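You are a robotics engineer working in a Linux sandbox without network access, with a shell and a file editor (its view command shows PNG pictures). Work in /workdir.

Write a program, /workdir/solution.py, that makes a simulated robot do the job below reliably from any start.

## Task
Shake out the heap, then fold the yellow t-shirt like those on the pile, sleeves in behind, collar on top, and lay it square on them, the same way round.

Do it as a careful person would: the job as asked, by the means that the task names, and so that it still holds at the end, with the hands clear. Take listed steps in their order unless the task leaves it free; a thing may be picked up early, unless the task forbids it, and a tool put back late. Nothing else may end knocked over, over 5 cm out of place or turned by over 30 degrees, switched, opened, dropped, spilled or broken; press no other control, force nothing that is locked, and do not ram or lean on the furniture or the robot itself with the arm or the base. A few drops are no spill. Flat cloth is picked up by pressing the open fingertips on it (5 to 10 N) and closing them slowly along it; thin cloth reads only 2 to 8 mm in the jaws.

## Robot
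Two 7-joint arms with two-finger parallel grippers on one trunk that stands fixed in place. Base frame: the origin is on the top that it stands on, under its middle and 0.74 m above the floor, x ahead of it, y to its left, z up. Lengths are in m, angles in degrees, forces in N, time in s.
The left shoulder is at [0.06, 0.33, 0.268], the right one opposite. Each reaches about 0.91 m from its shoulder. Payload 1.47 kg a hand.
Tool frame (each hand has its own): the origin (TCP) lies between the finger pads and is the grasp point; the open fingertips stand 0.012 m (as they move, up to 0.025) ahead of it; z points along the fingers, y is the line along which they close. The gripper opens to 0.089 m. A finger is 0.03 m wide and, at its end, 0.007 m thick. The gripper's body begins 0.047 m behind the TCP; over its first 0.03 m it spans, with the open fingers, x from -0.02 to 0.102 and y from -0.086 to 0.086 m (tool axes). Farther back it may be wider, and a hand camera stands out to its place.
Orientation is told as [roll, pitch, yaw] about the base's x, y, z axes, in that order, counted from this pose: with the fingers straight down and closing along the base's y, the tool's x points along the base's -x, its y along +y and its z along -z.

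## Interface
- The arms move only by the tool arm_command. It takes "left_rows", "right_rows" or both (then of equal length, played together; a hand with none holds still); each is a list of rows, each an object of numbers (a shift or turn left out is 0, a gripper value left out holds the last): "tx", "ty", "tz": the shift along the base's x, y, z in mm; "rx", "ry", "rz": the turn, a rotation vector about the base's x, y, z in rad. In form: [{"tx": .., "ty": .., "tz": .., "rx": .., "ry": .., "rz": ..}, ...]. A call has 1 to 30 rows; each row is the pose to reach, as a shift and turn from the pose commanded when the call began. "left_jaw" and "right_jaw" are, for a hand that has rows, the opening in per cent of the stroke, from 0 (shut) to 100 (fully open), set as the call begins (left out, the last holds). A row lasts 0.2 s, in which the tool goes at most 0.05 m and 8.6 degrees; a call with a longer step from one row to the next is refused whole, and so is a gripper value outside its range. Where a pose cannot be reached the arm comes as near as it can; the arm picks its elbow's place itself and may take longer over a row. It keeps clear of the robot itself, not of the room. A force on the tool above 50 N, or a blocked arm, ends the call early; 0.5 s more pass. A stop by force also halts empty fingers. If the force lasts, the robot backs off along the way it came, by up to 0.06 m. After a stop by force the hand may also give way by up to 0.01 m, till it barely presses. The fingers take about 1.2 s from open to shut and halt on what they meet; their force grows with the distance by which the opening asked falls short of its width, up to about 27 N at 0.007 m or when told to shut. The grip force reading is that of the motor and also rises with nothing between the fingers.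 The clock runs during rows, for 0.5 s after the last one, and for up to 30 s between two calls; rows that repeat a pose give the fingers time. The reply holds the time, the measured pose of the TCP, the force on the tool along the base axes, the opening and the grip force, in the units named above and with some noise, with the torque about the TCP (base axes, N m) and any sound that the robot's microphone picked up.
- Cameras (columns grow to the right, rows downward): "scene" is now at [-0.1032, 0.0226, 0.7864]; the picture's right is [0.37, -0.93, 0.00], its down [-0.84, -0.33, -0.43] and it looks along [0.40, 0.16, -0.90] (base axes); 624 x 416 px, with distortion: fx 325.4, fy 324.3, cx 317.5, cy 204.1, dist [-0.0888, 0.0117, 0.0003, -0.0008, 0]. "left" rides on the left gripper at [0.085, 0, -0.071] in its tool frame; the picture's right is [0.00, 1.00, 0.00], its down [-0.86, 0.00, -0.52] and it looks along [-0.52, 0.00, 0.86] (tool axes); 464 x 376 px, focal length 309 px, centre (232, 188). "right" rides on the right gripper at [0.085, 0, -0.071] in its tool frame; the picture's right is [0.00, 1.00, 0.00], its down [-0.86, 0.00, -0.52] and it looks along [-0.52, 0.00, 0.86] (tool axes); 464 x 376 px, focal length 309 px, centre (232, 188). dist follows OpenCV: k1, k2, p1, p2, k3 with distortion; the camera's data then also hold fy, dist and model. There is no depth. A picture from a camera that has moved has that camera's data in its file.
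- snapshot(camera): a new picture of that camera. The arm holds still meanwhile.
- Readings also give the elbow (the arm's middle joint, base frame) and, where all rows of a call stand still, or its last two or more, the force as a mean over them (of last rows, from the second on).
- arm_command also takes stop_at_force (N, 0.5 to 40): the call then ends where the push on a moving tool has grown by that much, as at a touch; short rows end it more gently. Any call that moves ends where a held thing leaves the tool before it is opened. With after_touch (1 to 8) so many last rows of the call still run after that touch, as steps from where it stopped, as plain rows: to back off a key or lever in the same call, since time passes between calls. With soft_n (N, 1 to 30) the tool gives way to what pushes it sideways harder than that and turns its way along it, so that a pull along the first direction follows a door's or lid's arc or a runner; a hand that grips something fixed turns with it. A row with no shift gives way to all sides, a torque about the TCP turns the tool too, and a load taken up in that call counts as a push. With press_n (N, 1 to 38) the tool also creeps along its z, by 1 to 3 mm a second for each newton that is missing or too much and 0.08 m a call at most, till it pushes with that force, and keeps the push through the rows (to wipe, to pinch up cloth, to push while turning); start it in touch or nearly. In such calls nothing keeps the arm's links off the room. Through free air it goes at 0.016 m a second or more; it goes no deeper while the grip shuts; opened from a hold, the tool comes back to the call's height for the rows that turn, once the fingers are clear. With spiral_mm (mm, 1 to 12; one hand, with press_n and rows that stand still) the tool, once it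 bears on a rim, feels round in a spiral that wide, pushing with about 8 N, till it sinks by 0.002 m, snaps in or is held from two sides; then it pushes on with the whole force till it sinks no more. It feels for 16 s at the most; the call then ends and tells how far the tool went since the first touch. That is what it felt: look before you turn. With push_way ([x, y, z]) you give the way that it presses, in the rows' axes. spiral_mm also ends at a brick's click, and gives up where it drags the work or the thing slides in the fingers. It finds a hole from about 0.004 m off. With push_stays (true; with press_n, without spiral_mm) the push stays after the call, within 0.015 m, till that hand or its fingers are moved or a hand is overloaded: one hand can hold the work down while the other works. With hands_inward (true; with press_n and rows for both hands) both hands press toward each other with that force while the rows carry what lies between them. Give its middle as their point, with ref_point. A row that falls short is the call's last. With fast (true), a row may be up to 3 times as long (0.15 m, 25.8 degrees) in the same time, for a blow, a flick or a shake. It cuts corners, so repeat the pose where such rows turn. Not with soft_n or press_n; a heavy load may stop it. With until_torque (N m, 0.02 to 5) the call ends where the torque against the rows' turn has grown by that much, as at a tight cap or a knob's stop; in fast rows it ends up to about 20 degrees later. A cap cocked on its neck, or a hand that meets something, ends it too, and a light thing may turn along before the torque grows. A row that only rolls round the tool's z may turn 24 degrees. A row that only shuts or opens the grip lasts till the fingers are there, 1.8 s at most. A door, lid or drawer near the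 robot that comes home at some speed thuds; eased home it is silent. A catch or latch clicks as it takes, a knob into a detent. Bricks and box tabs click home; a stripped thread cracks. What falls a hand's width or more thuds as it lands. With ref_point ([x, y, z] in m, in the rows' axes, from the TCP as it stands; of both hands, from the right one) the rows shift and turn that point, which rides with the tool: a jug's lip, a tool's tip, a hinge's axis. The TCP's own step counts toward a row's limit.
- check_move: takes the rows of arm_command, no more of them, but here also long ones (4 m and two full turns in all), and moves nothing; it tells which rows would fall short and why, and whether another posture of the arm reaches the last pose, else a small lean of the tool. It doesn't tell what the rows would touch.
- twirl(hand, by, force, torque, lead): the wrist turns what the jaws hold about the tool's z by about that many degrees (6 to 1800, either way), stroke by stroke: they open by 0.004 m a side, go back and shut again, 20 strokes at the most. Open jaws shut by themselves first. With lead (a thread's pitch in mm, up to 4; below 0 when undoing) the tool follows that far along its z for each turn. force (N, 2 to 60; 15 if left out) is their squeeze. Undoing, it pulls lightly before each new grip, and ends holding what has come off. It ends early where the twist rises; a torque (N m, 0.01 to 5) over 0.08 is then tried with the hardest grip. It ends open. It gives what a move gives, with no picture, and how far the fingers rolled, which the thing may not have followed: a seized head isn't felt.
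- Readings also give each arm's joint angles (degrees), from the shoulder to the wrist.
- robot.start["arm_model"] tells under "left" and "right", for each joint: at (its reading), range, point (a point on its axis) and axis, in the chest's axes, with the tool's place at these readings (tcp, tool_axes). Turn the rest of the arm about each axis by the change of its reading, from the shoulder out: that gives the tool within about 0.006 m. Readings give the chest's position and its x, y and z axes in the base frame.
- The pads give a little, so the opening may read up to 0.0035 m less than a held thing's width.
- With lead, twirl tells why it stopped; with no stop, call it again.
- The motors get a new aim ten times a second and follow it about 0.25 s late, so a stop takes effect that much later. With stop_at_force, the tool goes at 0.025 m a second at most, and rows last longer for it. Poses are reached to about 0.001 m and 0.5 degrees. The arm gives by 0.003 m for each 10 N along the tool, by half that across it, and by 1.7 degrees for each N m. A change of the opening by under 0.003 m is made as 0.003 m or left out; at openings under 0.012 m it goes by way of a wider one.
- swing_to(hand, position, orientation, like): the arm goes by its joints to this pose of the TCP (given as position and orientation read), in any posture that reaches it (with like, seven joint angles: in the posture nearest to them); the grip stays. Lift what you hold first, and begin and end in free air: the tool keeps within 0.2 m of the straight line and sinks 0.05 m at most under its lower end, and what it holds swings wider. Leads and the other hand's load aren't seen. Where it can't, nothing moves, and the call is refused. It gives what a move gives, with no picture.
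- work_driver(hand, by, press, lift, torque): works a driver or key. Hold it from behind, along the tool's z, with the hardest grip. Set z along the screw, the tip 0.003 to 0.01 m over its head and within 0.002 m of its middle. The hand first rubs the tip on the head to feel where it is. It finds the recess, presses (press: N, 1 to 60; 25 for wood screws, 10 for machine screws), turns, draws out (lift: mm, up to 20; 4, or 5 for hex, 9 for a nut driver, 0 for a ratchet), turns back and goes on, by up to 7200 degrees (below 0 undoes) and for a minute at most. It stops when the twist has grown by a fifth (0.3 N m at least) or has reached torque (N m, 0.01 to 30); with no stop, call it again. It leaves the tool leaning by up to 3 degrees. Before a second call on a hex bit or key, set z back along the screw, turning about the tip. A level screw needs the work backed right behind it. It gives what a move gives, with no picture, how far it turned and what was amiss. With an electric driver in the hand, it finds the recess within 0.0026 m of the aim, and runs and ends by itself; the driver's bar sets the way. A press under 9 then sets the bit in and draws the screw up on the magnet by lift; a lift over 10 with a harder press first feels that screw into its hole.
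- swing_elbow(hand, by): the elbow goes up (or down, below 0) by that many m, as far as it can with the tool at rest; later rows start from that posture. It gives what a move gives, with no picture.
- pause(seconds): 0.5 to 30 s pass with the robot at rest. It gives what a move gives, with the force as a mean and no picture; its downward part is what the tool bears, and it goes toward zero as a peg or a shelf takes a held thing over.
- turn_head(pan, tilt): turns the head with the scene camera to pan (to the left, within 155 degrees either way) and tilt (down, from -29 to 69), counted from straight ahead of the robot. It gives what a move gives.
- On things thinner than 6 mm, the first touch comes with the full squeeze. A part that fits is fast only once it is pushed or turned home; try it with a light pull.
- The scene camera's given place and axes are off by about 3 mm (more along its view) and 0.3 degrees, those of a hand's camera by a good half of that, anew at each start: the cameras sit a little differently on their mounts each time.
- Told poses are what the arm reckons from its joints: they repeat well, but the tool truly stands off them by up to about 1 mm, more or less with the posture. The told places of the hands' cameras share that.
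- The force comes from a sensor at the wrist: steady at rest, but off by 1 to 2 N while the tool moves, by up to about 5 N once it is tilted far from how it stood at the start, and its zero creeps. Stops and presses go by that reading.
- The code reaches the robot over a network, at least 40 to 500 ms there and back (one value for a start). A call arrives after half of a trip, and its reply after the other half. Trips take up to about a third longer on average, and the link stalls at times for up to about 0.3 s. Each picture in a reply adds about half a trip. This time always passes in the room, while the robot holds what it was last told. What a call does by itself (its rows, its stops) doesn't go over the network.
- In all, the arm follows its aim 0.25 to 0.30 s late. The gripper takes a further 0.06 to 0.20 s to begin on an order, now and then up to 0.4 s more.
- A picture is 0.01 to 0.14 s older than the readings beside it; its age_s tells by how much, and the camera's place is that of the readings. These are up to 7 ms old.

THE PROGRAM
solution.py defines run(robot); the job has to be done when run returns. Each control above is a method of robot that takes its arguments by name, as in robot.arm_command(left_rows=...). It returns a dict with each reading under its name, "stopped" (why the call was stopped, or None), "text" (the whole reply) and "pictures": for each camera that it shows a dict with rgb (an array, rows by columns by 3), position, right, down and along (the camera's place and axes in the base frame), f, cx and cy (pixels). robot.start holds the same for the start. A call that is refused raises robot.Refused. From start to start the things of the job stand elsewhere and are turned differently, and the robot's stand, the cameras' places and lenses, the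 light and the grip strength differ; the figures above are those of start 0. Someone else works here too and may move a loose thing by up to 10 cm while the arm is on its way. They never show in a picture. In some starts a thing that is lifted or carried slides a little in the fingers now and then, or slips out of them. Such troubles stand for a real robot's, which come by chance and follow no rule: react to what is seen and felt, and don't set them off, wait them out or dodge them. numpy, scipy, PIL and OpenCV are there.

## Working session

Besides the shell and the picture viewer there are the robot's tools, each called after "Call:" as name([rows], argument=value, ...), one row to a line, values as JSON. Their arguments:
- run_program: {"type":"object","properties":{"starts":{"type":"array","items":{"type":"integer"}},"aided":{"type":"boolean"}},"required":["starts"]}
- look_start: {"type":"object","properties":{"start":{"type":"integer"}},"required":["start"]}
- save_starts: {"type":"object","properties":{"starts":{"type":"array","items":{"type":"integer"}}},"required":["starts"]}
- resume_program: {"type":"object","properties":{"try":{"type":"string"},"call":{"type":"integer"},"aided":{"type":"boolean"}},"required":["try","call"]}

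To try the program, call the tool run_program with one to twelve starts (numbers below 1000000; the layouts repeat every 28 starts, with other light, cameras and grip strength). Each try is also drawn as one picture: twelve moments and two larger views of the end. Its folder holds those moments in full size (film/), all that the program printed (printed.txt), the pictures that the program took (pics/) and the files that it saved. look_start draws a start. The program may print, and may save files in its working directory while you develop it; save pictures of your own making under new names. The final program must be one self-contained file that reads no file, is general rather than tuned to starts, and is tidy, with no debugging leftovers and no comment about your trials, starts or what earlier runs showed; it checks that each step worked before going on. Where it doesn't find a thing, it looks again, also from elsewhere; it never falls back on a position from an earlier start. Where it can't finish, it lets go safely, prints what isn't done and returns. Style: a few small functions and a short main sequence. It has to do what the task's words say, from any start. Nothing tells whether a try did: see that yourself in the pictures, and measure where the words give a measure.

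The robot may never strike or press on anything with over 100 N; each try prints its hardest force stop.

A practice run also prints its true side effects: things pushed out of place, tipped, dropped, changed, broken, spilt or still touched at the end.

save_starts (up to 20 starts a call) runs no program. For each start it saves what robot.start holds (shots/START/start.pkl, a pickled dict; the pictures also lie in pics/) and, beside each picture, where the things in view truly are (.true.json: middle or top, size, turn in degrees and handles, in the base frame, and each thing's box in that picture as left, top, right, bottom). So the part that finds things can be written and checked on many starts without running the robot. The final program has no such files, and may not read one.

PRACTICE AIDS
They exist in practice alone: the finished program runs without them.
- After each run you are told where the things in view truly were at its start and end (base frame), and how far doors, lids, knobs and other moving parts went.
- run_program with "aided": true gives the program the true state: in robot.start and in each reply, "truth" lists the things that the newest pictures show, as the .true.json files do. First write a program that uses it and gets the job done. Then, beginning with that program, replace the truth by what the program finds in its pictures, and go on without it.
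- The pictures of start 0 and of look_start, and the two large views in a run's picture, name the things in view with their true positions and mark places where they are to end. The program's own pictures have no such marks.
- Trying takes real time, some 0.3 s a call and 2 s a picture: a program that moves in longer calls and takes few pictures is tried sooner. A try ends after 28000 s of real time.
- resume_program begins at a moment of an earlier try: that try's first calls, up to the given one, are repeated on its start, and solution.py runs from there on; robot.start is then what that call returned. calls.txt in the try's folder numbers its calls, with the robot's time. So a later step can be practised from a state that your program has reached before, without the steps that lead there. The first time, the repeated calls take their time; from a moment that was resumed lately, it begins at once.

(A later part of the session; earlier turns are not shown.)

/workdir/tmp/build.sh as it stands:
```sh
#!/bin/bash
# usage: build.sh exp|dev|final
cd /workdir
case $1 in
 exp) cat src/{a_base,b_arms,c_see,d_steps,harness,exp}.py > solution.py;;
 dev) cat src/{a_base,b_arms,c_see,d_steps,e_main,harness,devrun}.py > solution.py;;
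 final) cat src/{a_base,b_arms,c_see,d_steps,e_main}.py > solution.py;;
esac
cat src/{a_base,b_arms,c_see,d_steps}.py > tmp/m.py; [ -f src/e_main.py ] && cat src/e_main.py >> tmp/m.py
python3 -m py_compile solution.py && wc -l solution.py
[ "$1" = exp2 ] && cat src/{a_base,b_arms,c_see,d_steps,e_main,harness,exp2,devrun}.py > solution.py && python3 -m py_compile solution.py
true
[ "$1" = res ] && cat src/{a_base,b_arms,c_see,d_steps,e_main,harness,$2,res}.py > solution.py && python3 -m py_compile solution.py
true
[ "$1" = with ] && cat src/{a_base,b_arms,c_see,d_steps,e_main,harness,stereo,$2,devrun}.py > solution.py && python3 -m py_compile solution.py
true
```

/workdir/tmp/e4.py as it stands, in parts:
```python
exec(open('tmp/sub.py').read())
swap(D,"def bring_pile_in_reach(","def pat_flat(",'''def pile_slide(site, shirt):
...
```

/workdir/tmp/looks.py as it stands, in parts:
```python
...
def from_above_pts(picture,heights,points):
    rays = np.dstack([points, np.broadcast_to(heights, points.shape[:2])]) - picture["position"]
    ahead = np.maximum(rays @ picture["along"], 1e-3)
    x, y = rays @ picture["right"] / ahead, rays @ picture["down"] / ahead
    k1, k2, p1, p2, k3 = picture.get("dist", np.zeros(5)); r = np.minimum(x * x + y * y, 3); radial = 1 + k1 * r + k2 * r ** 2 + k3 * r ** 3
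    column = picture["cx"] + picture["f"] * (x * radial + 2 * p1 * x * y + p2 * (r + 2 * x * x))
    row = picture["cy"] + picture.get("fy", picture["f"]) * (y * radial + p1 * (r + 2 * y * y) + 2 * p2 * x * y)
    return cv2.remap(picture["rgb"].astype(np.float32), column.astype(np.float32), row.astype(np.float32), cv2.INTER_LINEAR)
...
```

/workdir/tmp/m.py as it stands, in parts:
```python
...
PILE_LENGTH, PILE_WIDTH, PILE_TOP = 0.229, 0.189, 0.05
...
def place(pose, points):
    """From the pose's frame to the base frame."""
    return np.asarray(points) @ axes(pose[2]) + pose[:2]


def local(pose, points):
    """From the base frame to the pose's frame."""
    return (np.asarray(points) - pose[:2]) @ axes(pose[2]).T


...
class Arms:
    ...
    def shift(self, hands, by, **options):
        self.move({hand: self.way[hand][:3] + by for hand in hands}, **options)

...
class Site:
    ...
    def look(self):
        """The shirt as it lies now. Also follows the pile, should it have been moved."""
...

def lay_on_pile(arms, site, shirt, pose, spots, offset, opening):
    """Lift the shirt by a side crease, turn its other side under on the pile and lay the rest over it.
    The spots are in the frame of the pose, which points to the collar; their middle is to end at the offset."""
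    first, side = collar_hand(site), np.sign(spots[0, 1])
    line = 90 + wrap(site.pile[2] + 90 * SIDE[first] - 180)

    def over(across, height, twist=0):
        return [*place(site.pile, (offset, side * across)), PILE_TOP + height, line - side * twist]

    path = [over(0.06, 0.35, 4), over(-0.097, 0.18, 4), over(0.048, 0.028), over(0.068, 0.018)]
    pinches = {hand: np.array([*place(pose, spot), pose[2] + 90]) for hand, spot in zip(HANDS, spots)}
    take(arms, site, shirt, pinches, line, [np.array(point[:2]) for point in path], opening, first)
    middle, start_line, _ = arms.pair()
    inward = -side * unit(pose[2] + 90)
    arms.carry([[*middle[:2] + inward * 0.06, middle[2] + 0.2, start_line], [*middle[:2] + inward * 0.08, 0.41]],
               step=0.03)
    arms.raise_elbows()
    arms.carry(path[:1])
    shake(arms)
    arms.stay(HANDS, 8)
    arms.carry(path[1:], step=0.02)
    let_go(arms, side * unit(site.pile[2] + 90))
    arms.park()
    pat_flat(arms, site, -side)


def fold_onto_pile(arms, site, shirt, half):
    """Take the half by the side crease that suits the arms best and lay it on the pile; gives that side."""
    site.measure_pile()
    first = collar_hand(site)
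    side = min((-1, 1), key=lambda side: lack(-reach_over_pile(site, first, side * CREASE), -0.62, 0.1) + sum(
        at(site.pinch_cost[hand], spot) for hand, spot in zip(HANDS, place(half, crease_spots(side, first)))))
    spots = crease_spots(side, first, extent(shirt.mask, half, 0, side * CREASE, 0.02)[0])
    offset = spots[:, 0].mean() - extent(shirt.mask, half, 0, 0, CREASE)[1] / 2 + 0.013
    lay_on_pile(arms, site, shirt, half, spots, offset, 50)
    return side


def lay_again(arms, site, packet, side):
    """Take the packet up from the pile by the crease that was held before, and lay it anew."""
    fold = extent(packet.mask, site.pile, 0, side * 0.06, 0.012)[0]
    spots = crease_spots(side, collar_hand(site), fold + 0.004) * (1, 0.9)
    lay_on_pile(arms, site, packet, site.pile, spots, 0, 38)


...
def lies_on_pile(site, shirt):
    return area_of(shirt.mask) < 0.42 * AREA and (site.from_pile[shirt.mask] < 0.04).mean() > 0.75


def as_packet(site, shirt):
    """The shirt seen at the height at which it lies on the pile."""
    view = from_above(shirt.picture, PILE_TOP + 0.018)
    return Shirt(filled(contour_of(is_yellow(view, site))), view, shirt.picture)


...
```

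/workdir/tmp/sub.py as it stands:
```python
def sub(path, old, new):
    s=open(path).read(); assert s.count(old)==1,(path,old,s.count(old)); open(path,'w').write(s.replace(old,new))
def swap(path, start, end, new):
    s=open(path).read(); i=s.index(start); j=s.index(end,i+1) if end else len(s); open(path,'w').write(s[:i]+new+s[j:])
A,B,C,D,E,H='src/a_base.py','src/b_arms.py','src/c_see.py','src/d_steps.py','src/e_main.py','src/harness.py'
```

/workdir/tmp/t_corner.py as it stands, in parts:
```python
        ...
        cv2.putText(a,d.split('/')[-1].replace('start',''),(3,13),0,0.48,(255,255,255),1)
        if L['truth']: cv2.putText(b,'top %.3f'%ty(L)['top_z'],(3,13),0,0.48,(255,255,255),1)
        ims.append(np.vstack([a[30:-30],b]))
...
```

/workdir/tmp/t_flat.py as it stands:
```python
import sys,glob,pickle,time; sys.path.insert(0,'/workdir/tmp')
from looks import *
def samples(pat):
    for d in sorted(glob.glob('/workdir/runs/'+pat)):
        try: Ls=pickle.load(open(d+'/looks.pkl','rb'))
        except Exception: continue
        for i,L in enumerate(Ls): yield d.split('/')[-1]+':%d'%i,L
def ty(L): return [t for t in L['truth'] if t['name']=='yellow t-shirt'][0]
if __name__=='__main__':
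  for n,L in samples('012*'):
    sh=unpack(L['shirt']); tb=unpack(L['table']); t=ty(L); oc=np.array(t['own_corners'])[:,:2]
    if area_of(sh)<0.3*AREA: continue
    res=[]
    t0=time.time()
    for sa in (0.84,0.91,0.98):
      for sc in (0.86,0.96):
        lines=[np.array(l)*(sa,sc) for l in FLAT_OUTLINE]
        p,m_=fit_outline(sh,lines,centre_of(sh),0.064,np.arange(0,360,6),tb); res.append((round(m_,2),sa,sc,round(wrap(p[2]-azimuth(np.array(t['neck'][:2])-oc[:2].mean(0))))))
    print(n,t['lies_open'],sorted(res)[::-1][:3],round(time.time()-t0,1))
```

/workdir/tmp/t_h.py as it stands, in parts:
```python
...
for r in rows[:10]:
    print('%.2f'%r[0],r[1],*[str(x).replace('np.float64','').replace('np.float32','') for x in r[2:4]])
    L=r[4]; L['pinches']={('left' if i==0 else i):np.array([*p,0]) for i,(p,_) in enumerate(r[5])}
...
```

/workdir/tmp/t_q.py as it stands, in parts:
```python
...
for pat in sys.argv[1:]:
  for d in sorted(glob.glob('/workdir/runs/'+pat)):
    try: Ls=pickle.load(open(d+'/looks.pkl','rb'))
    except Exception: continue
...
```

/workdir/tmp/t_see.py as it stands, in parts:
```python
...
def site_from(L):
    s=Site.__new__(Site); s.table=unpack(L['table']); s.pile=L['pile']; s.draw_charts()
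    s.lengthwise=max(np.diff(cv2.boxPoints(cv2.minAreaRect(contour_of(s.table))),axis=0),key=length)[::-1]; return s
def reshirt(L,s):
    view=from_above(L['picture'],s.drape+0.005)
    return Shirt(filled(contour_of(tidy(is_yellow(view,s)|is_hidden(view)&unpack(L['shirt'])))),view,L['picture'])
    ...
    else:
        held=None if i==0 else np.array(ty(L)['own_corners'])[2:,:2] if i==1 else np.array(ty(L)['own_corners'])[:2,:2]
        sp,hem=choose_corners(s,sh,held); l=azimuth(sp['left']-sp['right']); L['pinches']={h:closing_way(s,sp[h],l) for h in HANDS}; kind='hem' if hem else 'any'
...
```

View /workdir/tmp/a.png

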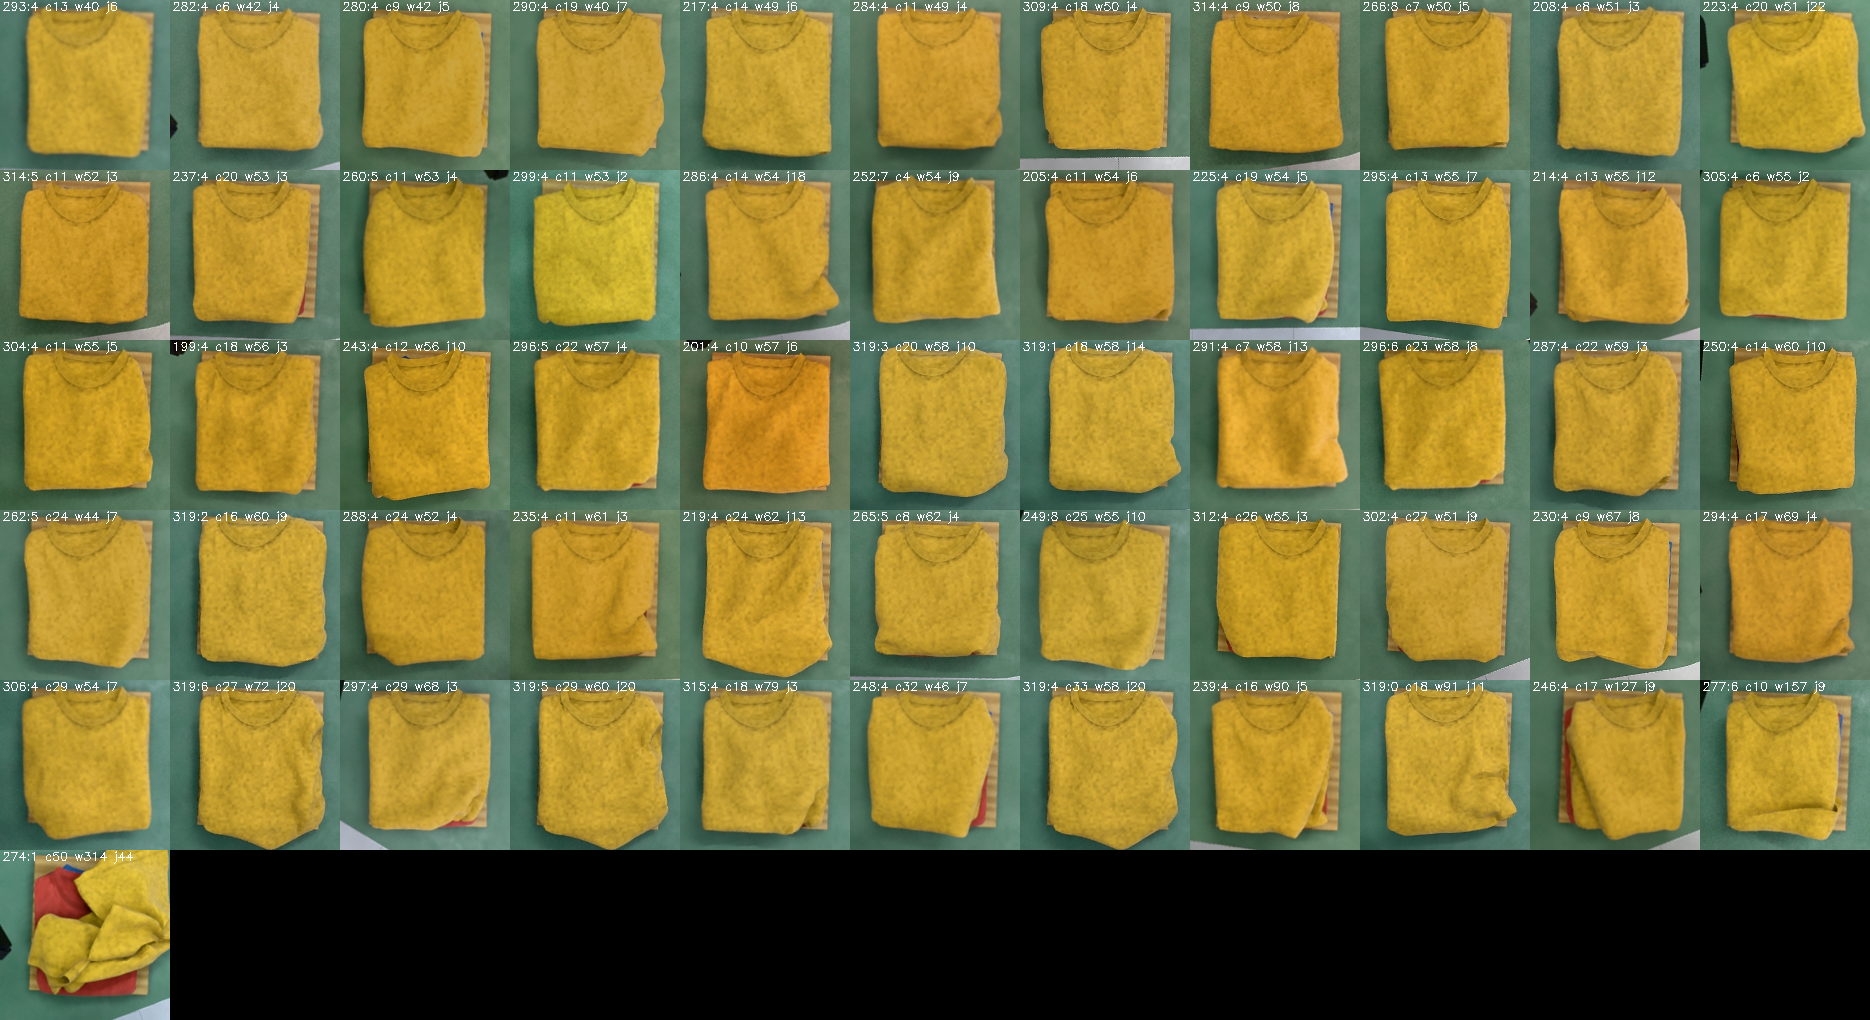

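```bash
cd /workdir && cat > tmp/e5.py <<'EOF'
exec(open('tmp/sub.py').read())
sub(D,"pose, spots, offset, opening):","pose, spots, shift, opening):")
sub(D,"""The spots are in the frame of the pose, which points to the collar; their middle is to end at the offset.""","""The spots are in the frame of the pose, which points to the collar; the whole way is shifted along the pile
    and toward the held side.""")
sub(D,"place(site.pile, (offset, side * across))","place(site.pile, (shift[0], side * (across + shift[1])))")
sub(D,"half, spots, offset, 50)","half, spots, (offset, 0), 50)")
sub(D,"site.pile, spots, 0, 38)","site.pile, spots, (-0.004, 0.008), 38)")
EOF
python3 tmp/e5.py
cat > src/exp4.py <<'EOF'
_fop = fold_onto_pile
def fold_onto_pile(arms, site, shirt, half):
    side = _fop(arms, site, shirt, half)
    for k in range(2):
        shirt = site.look()
        lay_again(arms, site, as_packet(site, shirt), side)
    return side
EOF
bash tmp/build.sh with exp4
```

```text
1139 solution.py
```

Call:
run_program(starts=[311,313,316,317,320,326,328,329,331,335,336,338], aided=true)

```text
start 311: the program ran to its end; ended at 443 s after 208 calls; force stops 0; side effects: none; picture: runs/032_start311/film.png
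truly, at the start (base frame, m): yellow t-shirt middle [0.437, -0.016, 0.028], its own corners (two of the hem, then the upper outer ends) [[0.5, -0.033, 0.002], [0.471, 0.054, 0.002], [0.44, 0.081, 0.001], [0.482, -0.098, 0.001]], the middle of its top edge [0.337, 0.003, 0.002], 20% lying open; folded red t-shirt middle [0.458, 0.33, 0.039], turned 109.0 degrees; folded blue t-shirt middle [0.445, 0.331, 0.018], turned 107.0 degrees; bamboo board middle [0.451, 0.331, 0.004], turned 108.0 degrees
truly, at the end (base frame, m): yellow t-shirt middle [0.47, 0.329, 0.063], its own corners (two of the hem, then the upper outer ends) [[0.385, 0.264, 0.051], [0.454, 0.328, 0.053], [0.412, 0.351, 0.051], [0.431, 0.372, 0.071]], the middle of its top edge [0.362, 0.266, 0.05], 30% lying open
Not done: the shirt is not neatly on the pile.

start 313: the program ran to its end; ended at 405 s after 196 calls; force stops 0; side effects: none; picture: runs/032_start313/film.png
truly, at the start (base frame, m): yellow t-shirt middle [0.505, 0.079, 0.028], its own corners (two of the hem, then the upper outer ends) [[0.563, 0.049, 0.002], [0.552, 0.14, 0.002], [0.528, 0.173, 0.001], [0.532, -0.011, 0.001]], the middle of its top edge [0.411, 0.119, 0.002], 20% lying open; folded red t-shirt middle [0.482, 0.331, 0.039], turned 117.0 degrees; folded blue t-shirt middle [0.47, 0.336, 0.018], turned 114.0 degrees; bamboo board middle [0.475, 0.331, 0.004], turned 115.0 degrees
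truly, at the end (base frame, m): yellow t-shirt middle [0.493, 0.339, 0.062], its own corners (two of the hem, then the upper outer ends) [[0.416, 0.318, 0.057], [0.402, 0.336, 0.051], [0.496, 0.355, 0.051], [0.415, 0.337, 0.065]], the middle of its top edge [0.395, 0.288, 0.051], 28% lying open
Done: the shirt lies folded on the pile.

start 316: the program ran to its end; ended at 423 s after 190 calls; force stops 0; side effects: none; picture: runs/032_start316/film.png
truly, at the start (base frame, m): yellow t-shirt middle [0.412, -0.04, 0.028], its own corners (two of the hem, then the upper outer ends) [[0.456, 0.008, 0.002], [0.365, 0.021, 0.002], [0.327, 0.006, 0.001], [0.505, -0.037, 0.001]], the middle of its top edge [0.349, -0.121, 0.002], 20% lying open; folded red t-shirt middle [0.248, 0.143, 0.039], turned 137.0 degrees; folded blue t-shirt middle [0.235, 0.14, 0.018], turned 134.0 degrees; bamboo board middle [0.241, 0.14, 0.004], turned 135.0 degrees
truly, at the end (base frame, m): yellow t-shirt middle [0.248, 0.152, 0.063], its own corners (two of the hem, then the upper outer ends) [[0.222, 0.099, 0.051], [0.166, 0.112, 0.055], [0.291, 0.118, 0.058], [0.248, 0.09, 0.052]], the middle of its top edge [0.132, 0.103, 0.051], 27% lying open
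Done: the shirt lies folded on the pile.

start 317: the program ran to its end; ended at 312 s after 152 calls; force stops 0; side effects: none; picture: runs/032_start317/film.png
truly, at the start (base frame, m): yellow t-shirt middle [0.416, -0.006, 0.028], its own corners (two of the hem, then the upper outer ends) [[0.481, -0.016, 0.002], [0.442, 0.067, 0.002], [0.408, 0.09, 0.001], [0.47, -0.082, 0.001]], the middle of its top edge [0.315, 0.002, 0.002], 20% lying open; folded red t-shirt middle [0.521, 0.239, 0.039], turned 74.0 degrees; folded blue t-shirt middle [0.514, 0.25, 0.018], turned 72.0 degrees; bamboo board middle [0.515, 0.244, 0.004], turned 73.0 degrees
truly, at the end (base frame, m): yellow t-shirt middle [0.524, 0.237, 0.062], its own corners (two of the hem, then the upper outer ends) [[0.447, 0.218, 0.059], [0.455, 0.276, 0.051], [0.498, 0.221, 0.05], [0.506, 0.249, 0.066]], the middle of its top edge [0.418, 0.259, 0.055], 29% lying open
Trying again: the hands cannot get to the cloth
Done: the shirt lies folded on the pile.

start 320: the program ran to its end; ended at 517 s after 220 calls; force stops 0; side effects: none; picture: runs/032_start320/film.png
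truly, at the start (base frame, m): yellow t-shirt middle [0.288, 0.046, 0.028], its own corners (two of the hem, then the upper outer ends) [[0.34, 0.007, 0.002], [0.345, 0.099, 0.002], [0.326, 0.135, 0.001], [0.299, -0.046, 0.001]], the middle of its top edge [0.202, 0.102, 0.002], 21% lying open; folded red t-shirt middle [0.521, 0.14, 0.039], turned 43.0 degrees; folded blue t-shirt middle [0.521, 0.154, 0.018], turned 41.0 degrees; bamboo board middle [0.519, 0.147, 0.004], turned 42.0 degrees
truly, at the end (base frame, m): yellow t-shirt middle [0.545, 0.136, 0.056], its own corners (two of the hem, then the upper outer ends) [[0.588, 0.13, 0.051], [0.664, 0.061, 0.002], [0.495, 0.182, 0.051], [0.516, 0.23, 0.064]], the middle of its top edge [0.41, 0.21, 0.032], 37% lying open
Not done: the shirt is not neatly on the pile.

start 326: the program ran to its end; ended at 458 s after 220 calls; force stops 0; side effects: none; picture: runs/032_start326/film.png
truly, at the start (base frame, m): yellow t-shirt middle [0.305, 0.151, 0.028], its own corners (two of the hem, then the upper outer ends) [[0.344, 0.098, 0.002], [0.375, 0.185, 0.002], [0.367, 0.225, 0.001], [0.29, 0.058, 0.001]], the middle of its top edge [0.239, 0.228, 0.002], 20% lying open; folded red t-shirt middle [0.573, 0.233, 0.039], turned 27.0 degrees; folded blue t-shirt middle [0.575, 0.244, 0.018], turned 25.0 degrees; bamboo board middle [0.573, 0.24, 0.004], turned 26.0 degrees
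truly, at the end (base frame, m): yellow t-shirt middle [0.601, 0.207, 0.061], its own corners (two of the hem, then the upper outer ends) [[0.65, 0.18, 0.059], [0.61, 0.14, 0.052], [0.567, 0.197, 0.051], [0.572, 0.319, 0.051]], the middle of its top edge [0.528, 0.332, 0.051], 32% lying open
Done: the shirt lies folded on the pile.

start 328: the program ran to its end; ended at 441 s after 210 calls; force stops 0; side effects: none; picture: runs/032_start328/film.png
truly, at the start (base frame, m): yellow t-shirt middle [0.484, -0.093, 0.028], its own corners (two of the hem, then the upper outer ends) [[0.545, -0.119, 0.002], [0.527, -0.029, 0.002], [0.5, 0.002, 0.001], [0.518, -0.18, 0.001]], the middle of its top edge [0.388, -0.061, 0.002], 20% lying open; folded red t-shirt middle [0.524, 0.258, 0.039], turned 84.0 degrees; folded blue t-shirt middle [0.515, 0.272, 0.018], turned 81.0 degrees; bamboo board middle [0.518, 0.262, 0.004], turned 82.0 degrees
truly, at the end (base frame, m): yellow t-shirt middle [0.532, 0.257, 0.06], its own corners (two of the hem, then the upper outer ends) [[0.431, 0.263, 0.051], [0.474, 0.286, 0.051], [0.498, 0.296, 0.05], [0.513, 0.312, 0.063]], the middle of its top edge [0.414, 0.23, 0.055], 30% lying open
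Not done: the shirt is not neatly on the pile.

start 329: the program ran to its end; ended at 444 s after 192 calls; force stops 0; side effects: none; picture: runs/032_start329/film.png
truly, at the start (base frame, m): yellow t-shirt middle [0.36, 0.02, 0.028], its own corners (two of the hem, then the upper outer ends) [[0.37, -0.044, 0.002], [0.437, 0.018, 0.002], [0.449, 0.057, 0.001], [0.303, -0.054, 0.001]], the middle of its top edge [0.336, 0.12, 0.002], 20% lying open; folded red t-shirt middle [0.56, 0.171, 0.039], turned 33.0 degrees; folded blue t-shirt middle [0.563, 0.186, 0.018], turned 30.0 degrees; bamboo board middle [0.559, 0.179, 0.004], turned 32.0 degrees
truly, at the end (base frame, m): yellow t-shirt middle [0.598, 0.148, 0.055], its own corners (two of the hem, then the upper outer ends) [[0.626, 0.144, 0.053], [0.636, 0.062, 0.002], [0.577, 0.199, 0.051], [0.598, 0.226, 0.055]], the middle of its top edge [0.472, 0.252, 0.05], 36% lying open
Not done: the shirt is not neatly on the pile.

start 331: the program ran to its end; ended at 319 s after 162 calls; force stops 0; side effects: none; picture: runs/032_start331/film.png
truly, at the start (base frame, m): yellow t-shirt middle [0.5, -0.009, 0.028], its own corners (two of the hem, then the upper outer ends) [[0.563, -0.026, 0.002], [0.534, 0.06, 0.002], [0.503, 0.087, 0.001], [0.545, -0.091, 0.001]], the middle of its top edge [0.4, 0.01, 0.002], 20% lying open; folded red t-shirt middle [0.516, 0.275, 0.039], turned 81.0 degrees; folded blue t-shirt middle [0.507, 0.289, 0.018], turned 78.0 degrees; bamboo board middle [0.51, 0.28, 0.004], turned 79.0 degrees
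truly, at the end (base frame, m): yellow t-shirt middle [0.527, 0.277, 0.061], its own corners (two of the hem, then the upper outer ends) [[0.444, 0.283, 0.053], [0.48, 0.26, 0.051], [0.494, 0.259, 0.051], [0.497, 0.316, 0.061]], the middle of its top edge [0.404, 0.297, 0.049], 32% lying open
Trying again: the hands cannot get to the cloth
Done: the shirt lies folded on the pile.

start 335: the program ran to its end; ended at 587 s after 276 calls; force stops 0; side effects: none; picture: runs/032_start335/film.png
truly, at the start (base frame, m): yellow t-shirt middle [0.413, -0.088, 0.028], its own corners (two of the hem, then the upper outer ends) [[0.464, -0.13, 0.002], [0.473, -0.038, 0.002], [0.456, -0.001, 0.001], [0.421, -0.181, 0.001]], the middle of its top edge [0.33, -0.029, 0.002], 20% lying open; folded red t-shirt middle [0.466, 0.262, 0.039], turned 66.0 degrees; folded blue t-shirt middle [0.461, 0.268, 0.018], turned 64.0 degrees; bamboo board middle [0.461, 0.268, 0.004], turned 65.0 degrees
truly, at the end (base frame, m): yellow t-shirt middle [0.491, 0.263, 0.059], its own corners (two of the hem, then the upper outer ends) [[0.479, 0.329, 0.058], [0.559, 0.203, 0.05], [0.406, 0.32, 0.051], [0.518, 0.28, 0.056]], the middle of its top edge [0.33, 0.248, 0.045], 35% lying open
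Trying again: a move of the arms fell short
Not done: the shirt is not neatly on the pile.

start 336: the program ran to its end; ended at 430 s after 191 calls; force stops 0; side effects: none; picture: runs/032_start336/film.png
truly, at the start (base frame, m): yellow t-shirt middle [0.213, 0.093, 0.028], its own corners (two of the hem, then the upper outer ends) [[0.227, 0.029, 0.002], [0.291, 0.095, 0.002], [0.3, 0.135, 0.001], [0.162, 0.015, 0.001]], the middle of its top edge [0.184, 0.19, 0.002], 20% lying open; folded red t-shirt middle [0.451, 0.178, 0.039], turned 49.0 degrees; folded blue t-shirt middle [0.446, 0.191, 0.018], turned 46.0 degrees; bamboo board middle [0.449, 0.185, 0.004], turned 48.0 degrees
truly, at the end (base frame, m): yellow t-shirt middle [0.461, 0.17, 0.062], its own corners (two of the hem, then the upper outer ends) [[0.375, 0.223, 0.051], [0.425, 0.217, 0.051], [0.463, 0.201, 0.051], [0.471, 0.234, 0.071]], the middle of its top edge [0.359, 0.227, 0.051], 29% lying open
Not done: the shirt is not neatly on the pile.

start 338: the program ran to its end; ended at 473 s after 230 calls; force stops 0; side effects: none; picture: runs/032_start338/film.png
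truly, at the start (base frame, m): yellow t-shirt middle [0.276, 0.153, 0.028], its own corners (two of the hem, then the upper outer ends) [[0.287, 0.089, 0.002], [0.354, 0.152, 0.002], [0.365, 0.191, 0.001], [0.22, 0.079, 0.001]], the middle of its top edge [0.253, 0.253, 0.002], 21% lying open; folded red t-shirt middle [0.507, 0.25, 0.039], turned 29.0 degrees; folded blue t-shirt middle [0.51, 0.262, 0.018], turned 26.0 degrees; bamboo board middle [0.507, 0.257, 0.004], turned 27.0 degrees
truly, at the end (base frame, m): yellow t-shirt middle [0.524, 0.237, 0.063], its own corners (two of the hem, then the upper outer ends) [[0.551, 0.23, 0.071], [0.516, 0.248, 0.051], [0.525, 0.301, 0.051], [0.574, 0.254, 0.056]], the middle of its top edge [0.427, 0.332, 0.051], 31% lying open
Not done: the shirt is not neatly on the pile.
```

```bash
cd /workdir && cat > tmp/rows.py <<'EOF'
"""rows.py PATTERN: all packets of each run in a row, two runs a line"""
import sys; sys.path.insert(0,'/workdir/tmp')
from t_see import *
px=0.0014; N=230; a=(np.arange(N)-N/2)*px; K=int(sys.argv[2]) if len(sys.argv)>2 else 4; ims=[]
for d in sorted(glob.glob('/workdir/runs/'+sys.argv[1])):
    try: Ls=pickle.load(open(d+'/looks.pkl','rb'))
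    except Exception: continue
    row=[]
    for i,L in enumerate(Ls):
        s=site_from(L); sh=reshirt(L,s)
        if not lies_on_pile(s,sh): continue
        red=[t for t in (L['truth'] or []) if t['name'].startswith('folded red')]
        pose=np.array([*red[0]['centre'][:2],red[0]['yaw']+90]) if red else s.pile
        v=from_above_pts(L['picture'],0.068,place(pose,np.stack(np.meshgrid(-a,-a,indexing='ij'),-1))); v=v*200/np.percentile(v[90:140,90:140,0],60)
        im=np.ascontiguousarray(v.clip(0,255).astype(np.uint8)[...,::-1]); P=lambda q:np.rint((N/2-np.asarray(q)/px)[...,::-1]).astype(np.int32)
        cv2.polylines(im,[P(np.array([(1,1),(1,-1),(-1,-1),(-1,1)])*(PILE_LENGTH/2,PILE_WIDTH/2))],True,(255,255,255),1)
        txt=d.split('start')[-1]+':%d'%i
        if L['truth']:
            t=ty(L); txt+=' top %.3f'%t['top_z']
            for k,p in enumerate(t['own_corners']): cv2.circle(im,tuple(P(local(pose,p[:2])).tolist()),2,[(255,0,0),(255,160,0),(0,0,255),(160,0,255)][k],-1)
        for p in (L['pinches'] or {}).values(): cv2.circle(im,tuple(P(local(pose,p[:2])).tolist()),3,(0,0,0),1)
        cv2.putText(im,txt,(3,12),0,0.45,(255,255,255),1); row.append(im)
    ims+=(row+[np.zeros((N,N,3),np.uint8)]*K)[:K]
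W=8//K*K; ims+=[ims[0]*0]*(-len(ims)%W)
cv2.imwrite('/workdir/tmp/a.png',np.vstack([np.hstack(ims[i:i+W]) for i in range(0,len(ims),W)]))
EOF
python3 tmp/rows.py '032_*' 4; for d in runs/032_*; do echo $d $(awk '/LOOK 3/,0' $d/log.txt | grep closed | sed 's/np.float64//g; s/.*closed//; s/[a-z:{}\x27]//g' | head -5| tr -d '\n'); done
```

```text
runs/032_start311 (0.0039, (0.004)), (0.0048, (0.003)) (0.0069, (0.058)), (0.0069, (0.054)) (0.0039, (0.058)), (0.0081, (0.053)) (0.0, (0.16)) (0.0, (0.16))
runs/032_start313 (0.0032, (0.003)), (0.0068, (0.004)) (0.0048, (0.059)), (0.0056, (0.055)) (0.0068, (0.058)), (0.0064, (0.054)) (0.0, (0.16))
runs/032_start316 (0.0043, (0.004)), (0.0062, (0.003)) (0.0047, (0.059)), (0.0047, (0.057)) (0.0051, (0.059)), (0.0059, (0.057))
runs/032_start317 (0.0047, (0.003)), (0.0067, (0.004)) (0.0, (0.16))
runs/032_start320 (0.0068, (0.004)), (0.0072, (0.004)) (0.0047, (0.056)), (0.004, (0.058)) (0.0065, (0.053)), (0.0032, (0.056)) (0.0, (0.16)) (0.0, (0.16))
runs/032_start326 (0.0072, (0.004)), (0.0034, (0.004)) (0.0042, (0.055)), (0.0046, (0.058)) (0.0049, (0.053)), (0.0034, (0.056)) (0.0, (0.159)) (0.0, (0.16))
runs/032_start328 (0.0062, (0.004)), (0.0066, (0.003)) (0.0059, (0.058)), (0.0051, (0.055)) (0.0062, (0.058)), (0.0066, (0.055)) (0.0, (0.161)) (0.0, (0.16))
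runs/032_start329 (0.0065, (0.004)), (0.006, (0.004)) (0.0065, (0.056)), (0.0065, (0.057)) (0.0032, (0.056)), (0.004, (0.057)) (0.0043, (0.057))
runs/032_start331 (0.0051, (0.004)), (0.0051, (0.004)) (0.0, (0.16)) (0.0, (0.16))
runs/032_start335 (0.0024, (0.004)), (0.0036, (0.006)) (0.0041, (0.002)), (0.0041, (0.002)) (0.0071, (0.003)), (0.006, (0.004)) (0.0077, (0.054)), (0.0068, (0.056)) (0.0041, (0.054)), (0.0068, (0.057))
runs/032_start336 (0.0072, (0.004)), (0.006, (0.004)) (0.0072, (0.057)), (0.0076, (0.056)) (0.0072, (0.057)), (0.0064, (0.057))
runs/032_start338 (0.0077, (0.004)), (0.0073, (0.004)) (0.0073, (0.056)), (0.0079, (0.056)) (0.004, (0.056)), (0.0084, (0.056)) (0.0035, (0.057)) (0.0044, (0.057))
```

View /workdir/tmp/a.png

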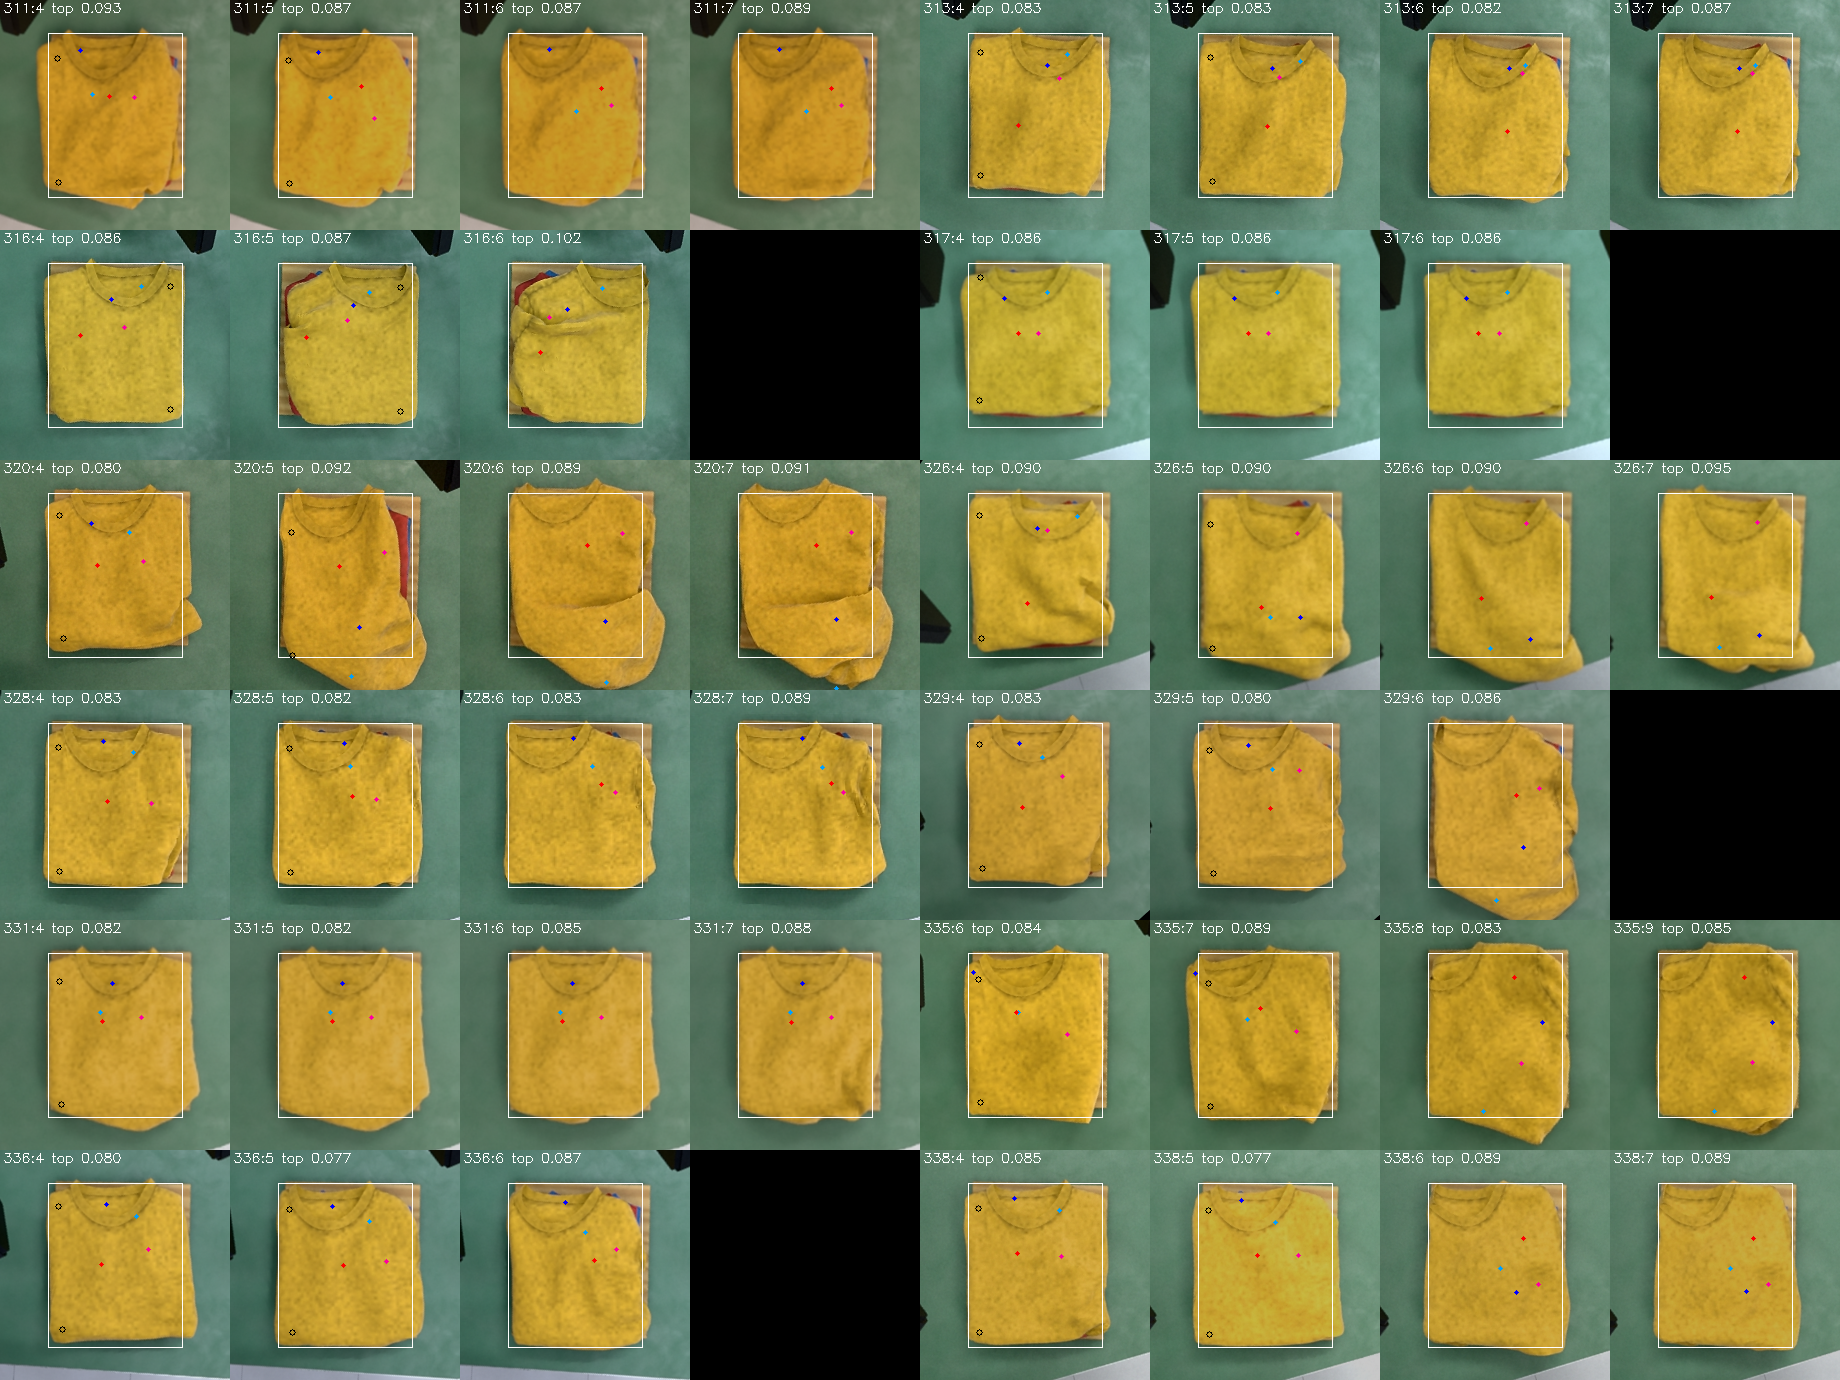

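```bash
cd /workdir && ls runs/020_* runs/016_start* | head -14; for f in $(ls runs/*/solution.py 2>/dev/null | awk -F'[/_]' '!s[$2]++'); do echo "$f: $(grep -h "over(" $f | grep -v "def " | head -3 | tr -s ' ' | cut -c1-220)"; done; grep -h "over(" src_v*/d_steps.py src/exp.py | grep -v "def " | cut -c1-200; grep -B6 "cannot get" runs/032_start317/log.txt | cut -c1-260 | tail -6; grep -B3 "fell short" runs/032_start335/log.txt | cut -c1-400; python3 tmp/seq.py '032_*' | cut -c1-150
```

```text
runs/016_start112:
calls.txt
film
film.png
log.txt
looks.pkl
pics
printed.txt
solution.py

runs/016_start113:
calls.txt
film
film.png
runs/004_start20/solution.py: 
runs/005_start20/solution.py: 
runs/006_start20/solution.py: 
runs/007_start20/solution.py: 
runs/008_start20/solution.py: 
runs/009_start20/solution.py: 
runs/010_start20/solution.py: 
runs/011_start20/solution.py: 
runs/012_start0/solution.py:  hover_over(arms, hand, pinches[hand], turning, [end + offset for end in ends])
 take(arms, site, shirt, pinches, line, [np.array(over(across, 0)[:2]) for across in (far, -far)])
 arms.carry([over(far + hang - panel + 0.02, hang + 0.03)])
runs/013_start0/solution.py:  hover_over(arms, hand, pinches[hand], turning, [end + offset for end in ends])
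 take(arms, site, shirt, pinches, line, [np.array(over(across, 0)[:2]) for across in (far, -far)])
 arms.carry([over(far + hang - panel + 0.02, hang + 0.03)])
runs/014_start26/solution.py:  hover_over(arms, hand, pinches[hand], turning, [end + offset for end in ends])
 take(arms, site, shirt, pinches, line, [np.array(over(across, 0)[:2]) for across in (far, -far)])
 arms.carry([over(far + hang - panel + 0.02, hang + 0.03)])
runs/015_start3/solution.py:  hover_over(arms, hand, pinches[hand], turning, [end + offset for end in ends])
 take(arms, site, shirt, pinches, line, [np.array(over(across, 0)[:2]) for across in (far, -far)])
 arms.carry([over(far + hang - panel + 0.02, hang + 0.03)])
runs/016_start112/solution.py:  hover_over(arms, pinches, line, ends)
 path = [over(0.055, 0.35), over(-0.105, 0.186), over(0.05, 0.028), over(0.07, 0.018)]
runs/017_start124/solution.py:  hover_over(arms, pinches, line, ends)
 path = [over(0.055, 0.35), over(-0.105, 0.186), over(0.05, 0.028), over(0.07, 0.018)]
runs/018_start136/solution.py:  hover_over(arms, pinches, line, ends)
 path = [over(0.055, 0.35), over(-0.105, 0.186), over(0.05, 0.028), over(0.07, 0.018)]
runs/019_start0/solution.py:  hover_over(arms, pinches, line, ends)
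 path = [over(0.055, 0.35), over(-0.105, 0.186), over(0.05, 0.028), over(0.07, 0.018)]
runs/020_start20/solution.py:  hover_over(arms, pinches, line, ends)
 path = [over(0.055, 0.35), over(-0.105, 0.186), over(0.05, 0.028), over(0.07, 0.018)]
runs/021_start0/solution.py:  hover_over(arms, pinches, line, ends)
 path = [over(0.055, 0.35), over(-0.105, 0.186), over(0.05, 0.028), over(0.07, 0.018)]
runs/022_start168/solution.py:  hover_over(arms, pinches, line, ends)
 path = [over(0.055, 0.35), over(-0.105, 0.186), over(0.05, 0.028), over(0.07, 0.018)]
runs/023_start199/solution.py:  hover_over(arms, pinches, line, ends)
 path = [over(0.06, 0.35), over(-0.102, 0.18), over(0.046, 0.028), over(0.066, 0.018)]
 path = [over(*p) for p in VAR["A"][0]]
runs/024_start224/solution.py:  hover_over(arms, pinches, line, ends)
 path = [over(0.072, 0.35, 8), over(-0.08, 0.18, 8), over(0.05, 0.028), over(0.07, 0.018)]
runs/025_start252/solution.py:  hover_over(arms, pinches, line, ends)
 path = [over(0.06, 0.35, 4), over(-0.097, 0.18, 4), over(0.048, 0.028), over(0.068, 0.018)]
runs/026_start280/solution.py:  hover_over(arms, pinches, line, ends)
 path = [over(0.06, 0.35, 4), over(-0.097, 0.18, 4), over(0.048, 0.028), over(0.068, 0.018)]
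runs/027_start286/solution.py:  hover_over(arms, pinches, line, ends)
 path = [over(0.06, 0.35, 4), over(-0.097, 0.18, 4), over(0.048, 0.028), over(0.068, 0.018)]
runs/028_start286/solution.py:  hover_over(arms, pinches, line, ends)
 path = [over(0.06, 0.35, 4), over(-0.097, 0.18, 4), over(0.048, 0.028), over(0.068, 0.018)]
runs/029_start286/solution.py:  hover_over(arms, pinches, line, ends)
 path = [over(0.06, 0.35, 4), over(-0.097, 0.18, 4), over(0.048, 0.028), over(0.068, 0.018)]
runs/030_start296/solution.py:  hover_over(arms, pinches, line, ends)
 path = [over(0.06, 0.35, 4), over(-0.097, 0.18, 4), over(0.048, 0.028), over(0.068, 0.018)]
runs/031_start319/solution.py:  hover_over(arms, pinches, line, ends)
 path = [over(0.06, 0.35, 4), over(-0.097, 0.18, 4), over(0.048, 0.028), over(0.068, 0.018)]
runs/032_start311/solution.py:  hover_over(arms, pinches, line, ends)
 path = [over(0.06, 0.35, 4), over(-0.097, 0.18, 4), over(0.048, 0.028), over(0.068, 0.018)]
        hover_over(arms, hand, pinches[hand], turning, [end + offset for end in ends])
    take(arms, site, shirt, pinches, line, [np.array(over(across, 0)[:2]) for across in (far, -far)])
    arms.carry([over(far + hang - panel + 0.02, hang + 0.03)])
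    arms.carry([over(far, panel), over(far + panel - 0.02, 0.028, END_LEAN), over(far + panel, 0.018, END_LEAN)],
    hover_over(arms, pinches, line, ends)
    path = [over(0.055, 0.35), over(-0.105, 0.186), over(0.05, 0.028), over(0.07, 0.018)]
    hover_over(arms, pinches, line, ends)
    path = [over(0.072, 0.35, 8), over(-0.08, 0.18, 8), over(0.05, 0.028), over(0.07, 0.018)]
    hover_over(arms, pinches, line, ends)
    path = [over(0.06, 0.35, 4), over(-0.097, 0.18, 4), over(0.048, 0.028), over(0.068, 0.018)]
[101 222 r1257] before let_go l [0.416, 0.2, 0.068, -16.081, 1.391, -0.412] gap=0.0047 F=[-0.4, 0.2, -0.3] q=[49, -5, -29, 148, -5, 36, 8] | r [0.583, 0.151, 0.068, -16.075, -1.391, 0.412] gap=0.0065 F=[0.0, 1.1, 1.3] q=[22, 60, 39, 58, -35, 67, 72] |
[120 258 r1433] LOOK 4 area 0.29 pile [0.522, 0.24, 163.5] {'top_z': 0.086, 'lies_open': 0.29} [('red', [0.521, 0.239], 164), ('blue', [0.514, 0.25], 162), ('bamb', [0.515, 0.244], 163)]
[120 258 r1433] TAKE {'left': [0.408, 0.192, 253.5], 'right': [0.574, 0.143, 253.5]} 163.5
[124 262 r1437] REFUSED swing_to {'hand': 'right', 'position': [0.572, 0.141, 0.184], 'orientation': [-5.111, 3.051, 163.364], 'like': [42.609, 0.0, 0.0, 100.0, 0.0, 80.0, 59.109]} it found no way there; nothing moved
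[128 269 r1444] REFUSED swing_to {'hand': 'right', 'position': [0.572, 0.141, 0.184], 'orientation': [5.111, -3.051, -16.636], 'like': [42.609, 0.0, 0.0, 100.0, 0.0, 80.0, -120.891]} it found no way there; nothing moved
[129 273 r1448] SETBACK ('the hands cannot get to the cloth',) ['fold_onto_pile:1135', 'lay_again:922', 'lay_on_pile:891', 'take:1116', 'take:574', 'hover_over:542']
[35 78 r408] TAKE {'left': [0.293, -0.061, 94.054], 'right': [0.314, -0.359, 94.054]} 90
[44 93 r451] closed {'left': (0.0, np.float64(0.004)), 'right': (0.0032, np.float64(0.004))}
[46 96 r477]   TEXT arm_command ['stops so far: 1', "stopped in row 1 (right hand): the arm was blocked (arm near the robot's body); the commanded pose is now the measured one"]
[46 96 r477] SETBACK ('a move of the arms fell short',) ['take:576', 'g:1081', 'pinch:568', 'shift:234', 'move:231', 'play:213']
311 0:a21 S0+S1 0.44 | 1:a67 H1+H0(hem) 0.27 | 2:a85 MID | 3:a55 CREASE | 4:a32 MID | 5:a31 MID | 6:a32 | 7:a31 | 8:a31
313 0:a21 S0+S1 0.43 | 1:a64 H1+H0(hem) 0.31 | 2:a77 MID | 3:a54 CREASE | 4:a29 MID | 5:a31 MID | 6:a29 | 7:a29
316 0:a20 S0+S1 0.42 | 1:a64 H1+H0(hem) 0.30 | 2:a91 MID | 3:a53 CREASE | 4:a30 MID | 5:a28 MID !a move of the arms | 6:a28
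317 0:a20 S0+S1 0.43 | 1:a64 H1+H0(hem) 0.28 | 2:a82 MID | 3:a46 CREASE | 4:a29 MID !the hands cannot g | 5:a29 | 6:a29
320 0:a21 S0+S1 0.46 | 1:a58 H1+H0(hem) 0.30 | 2:a72 MID | 3:a53 CREASE | 4:a32 MID | 5:a35 MID | 6:a40 | 7:a38 | 8:a38 | 9:a38
326 0:a21 S0+S1 0.43 | 1:a66 H1+H0(hem) 0.28 | 2:a82 MID | 3:a52 CREASE | 4:a28 MID | 5:a33 MID | 6:a35 | 7:a33 | 8:a32 | 9:a33
328 0:a20 S0+S1 0.43 | 1:a65 H1+H0(hem) 0.29 | 2:a84 MID | 3:a52 CREASE | 4:a30 MID | 5:a31 MID | 6:a32 | 7:a31 | 8:a31
329 0:a21 S0+S1 0.43 | 1:a66 H1+H0(hem) 0.28 | 2:a82 MID | 3:a56 CREASE | 4:a31 MID | 5:a33 MID | 6:a38
331 0:a21 S0+S1 0.44 | 1:a65 H1+H0(hem) 0.29 | 2:a86 MID | 3:a52 CREASE | 4:a34 MID !the hands cannot g | 5:a34 | 6:a33 | 7:a32
335 0:a21 S0+S1 0.44 | 1:a65 H1+H0(hem) !a move of the arms | 2:a66 S0+S1 0.49 | 3:a73 H1+H0(hem) 0.30 | 4:a86 MID | 5:a54 CREASE | 6:a32 MID | 7:a33 
336 0:a20 S0+S1 0.43 | 1:a55 H1+H0(hem) 0.29 | 2:a69 MID | 3:a53 CREASE | 4:a31 MID | 5:a31 MID | 6:a28
338 0:a21 S0+S1 0.43 | 1:a62 H1+H0(hem) 0.29 | 2:a84 MID | 3:a51 CREASE | 4:a31 MID | 5:a32 MID | 6:a32 | 7:a32 | 8:a31 | 9:a32
```

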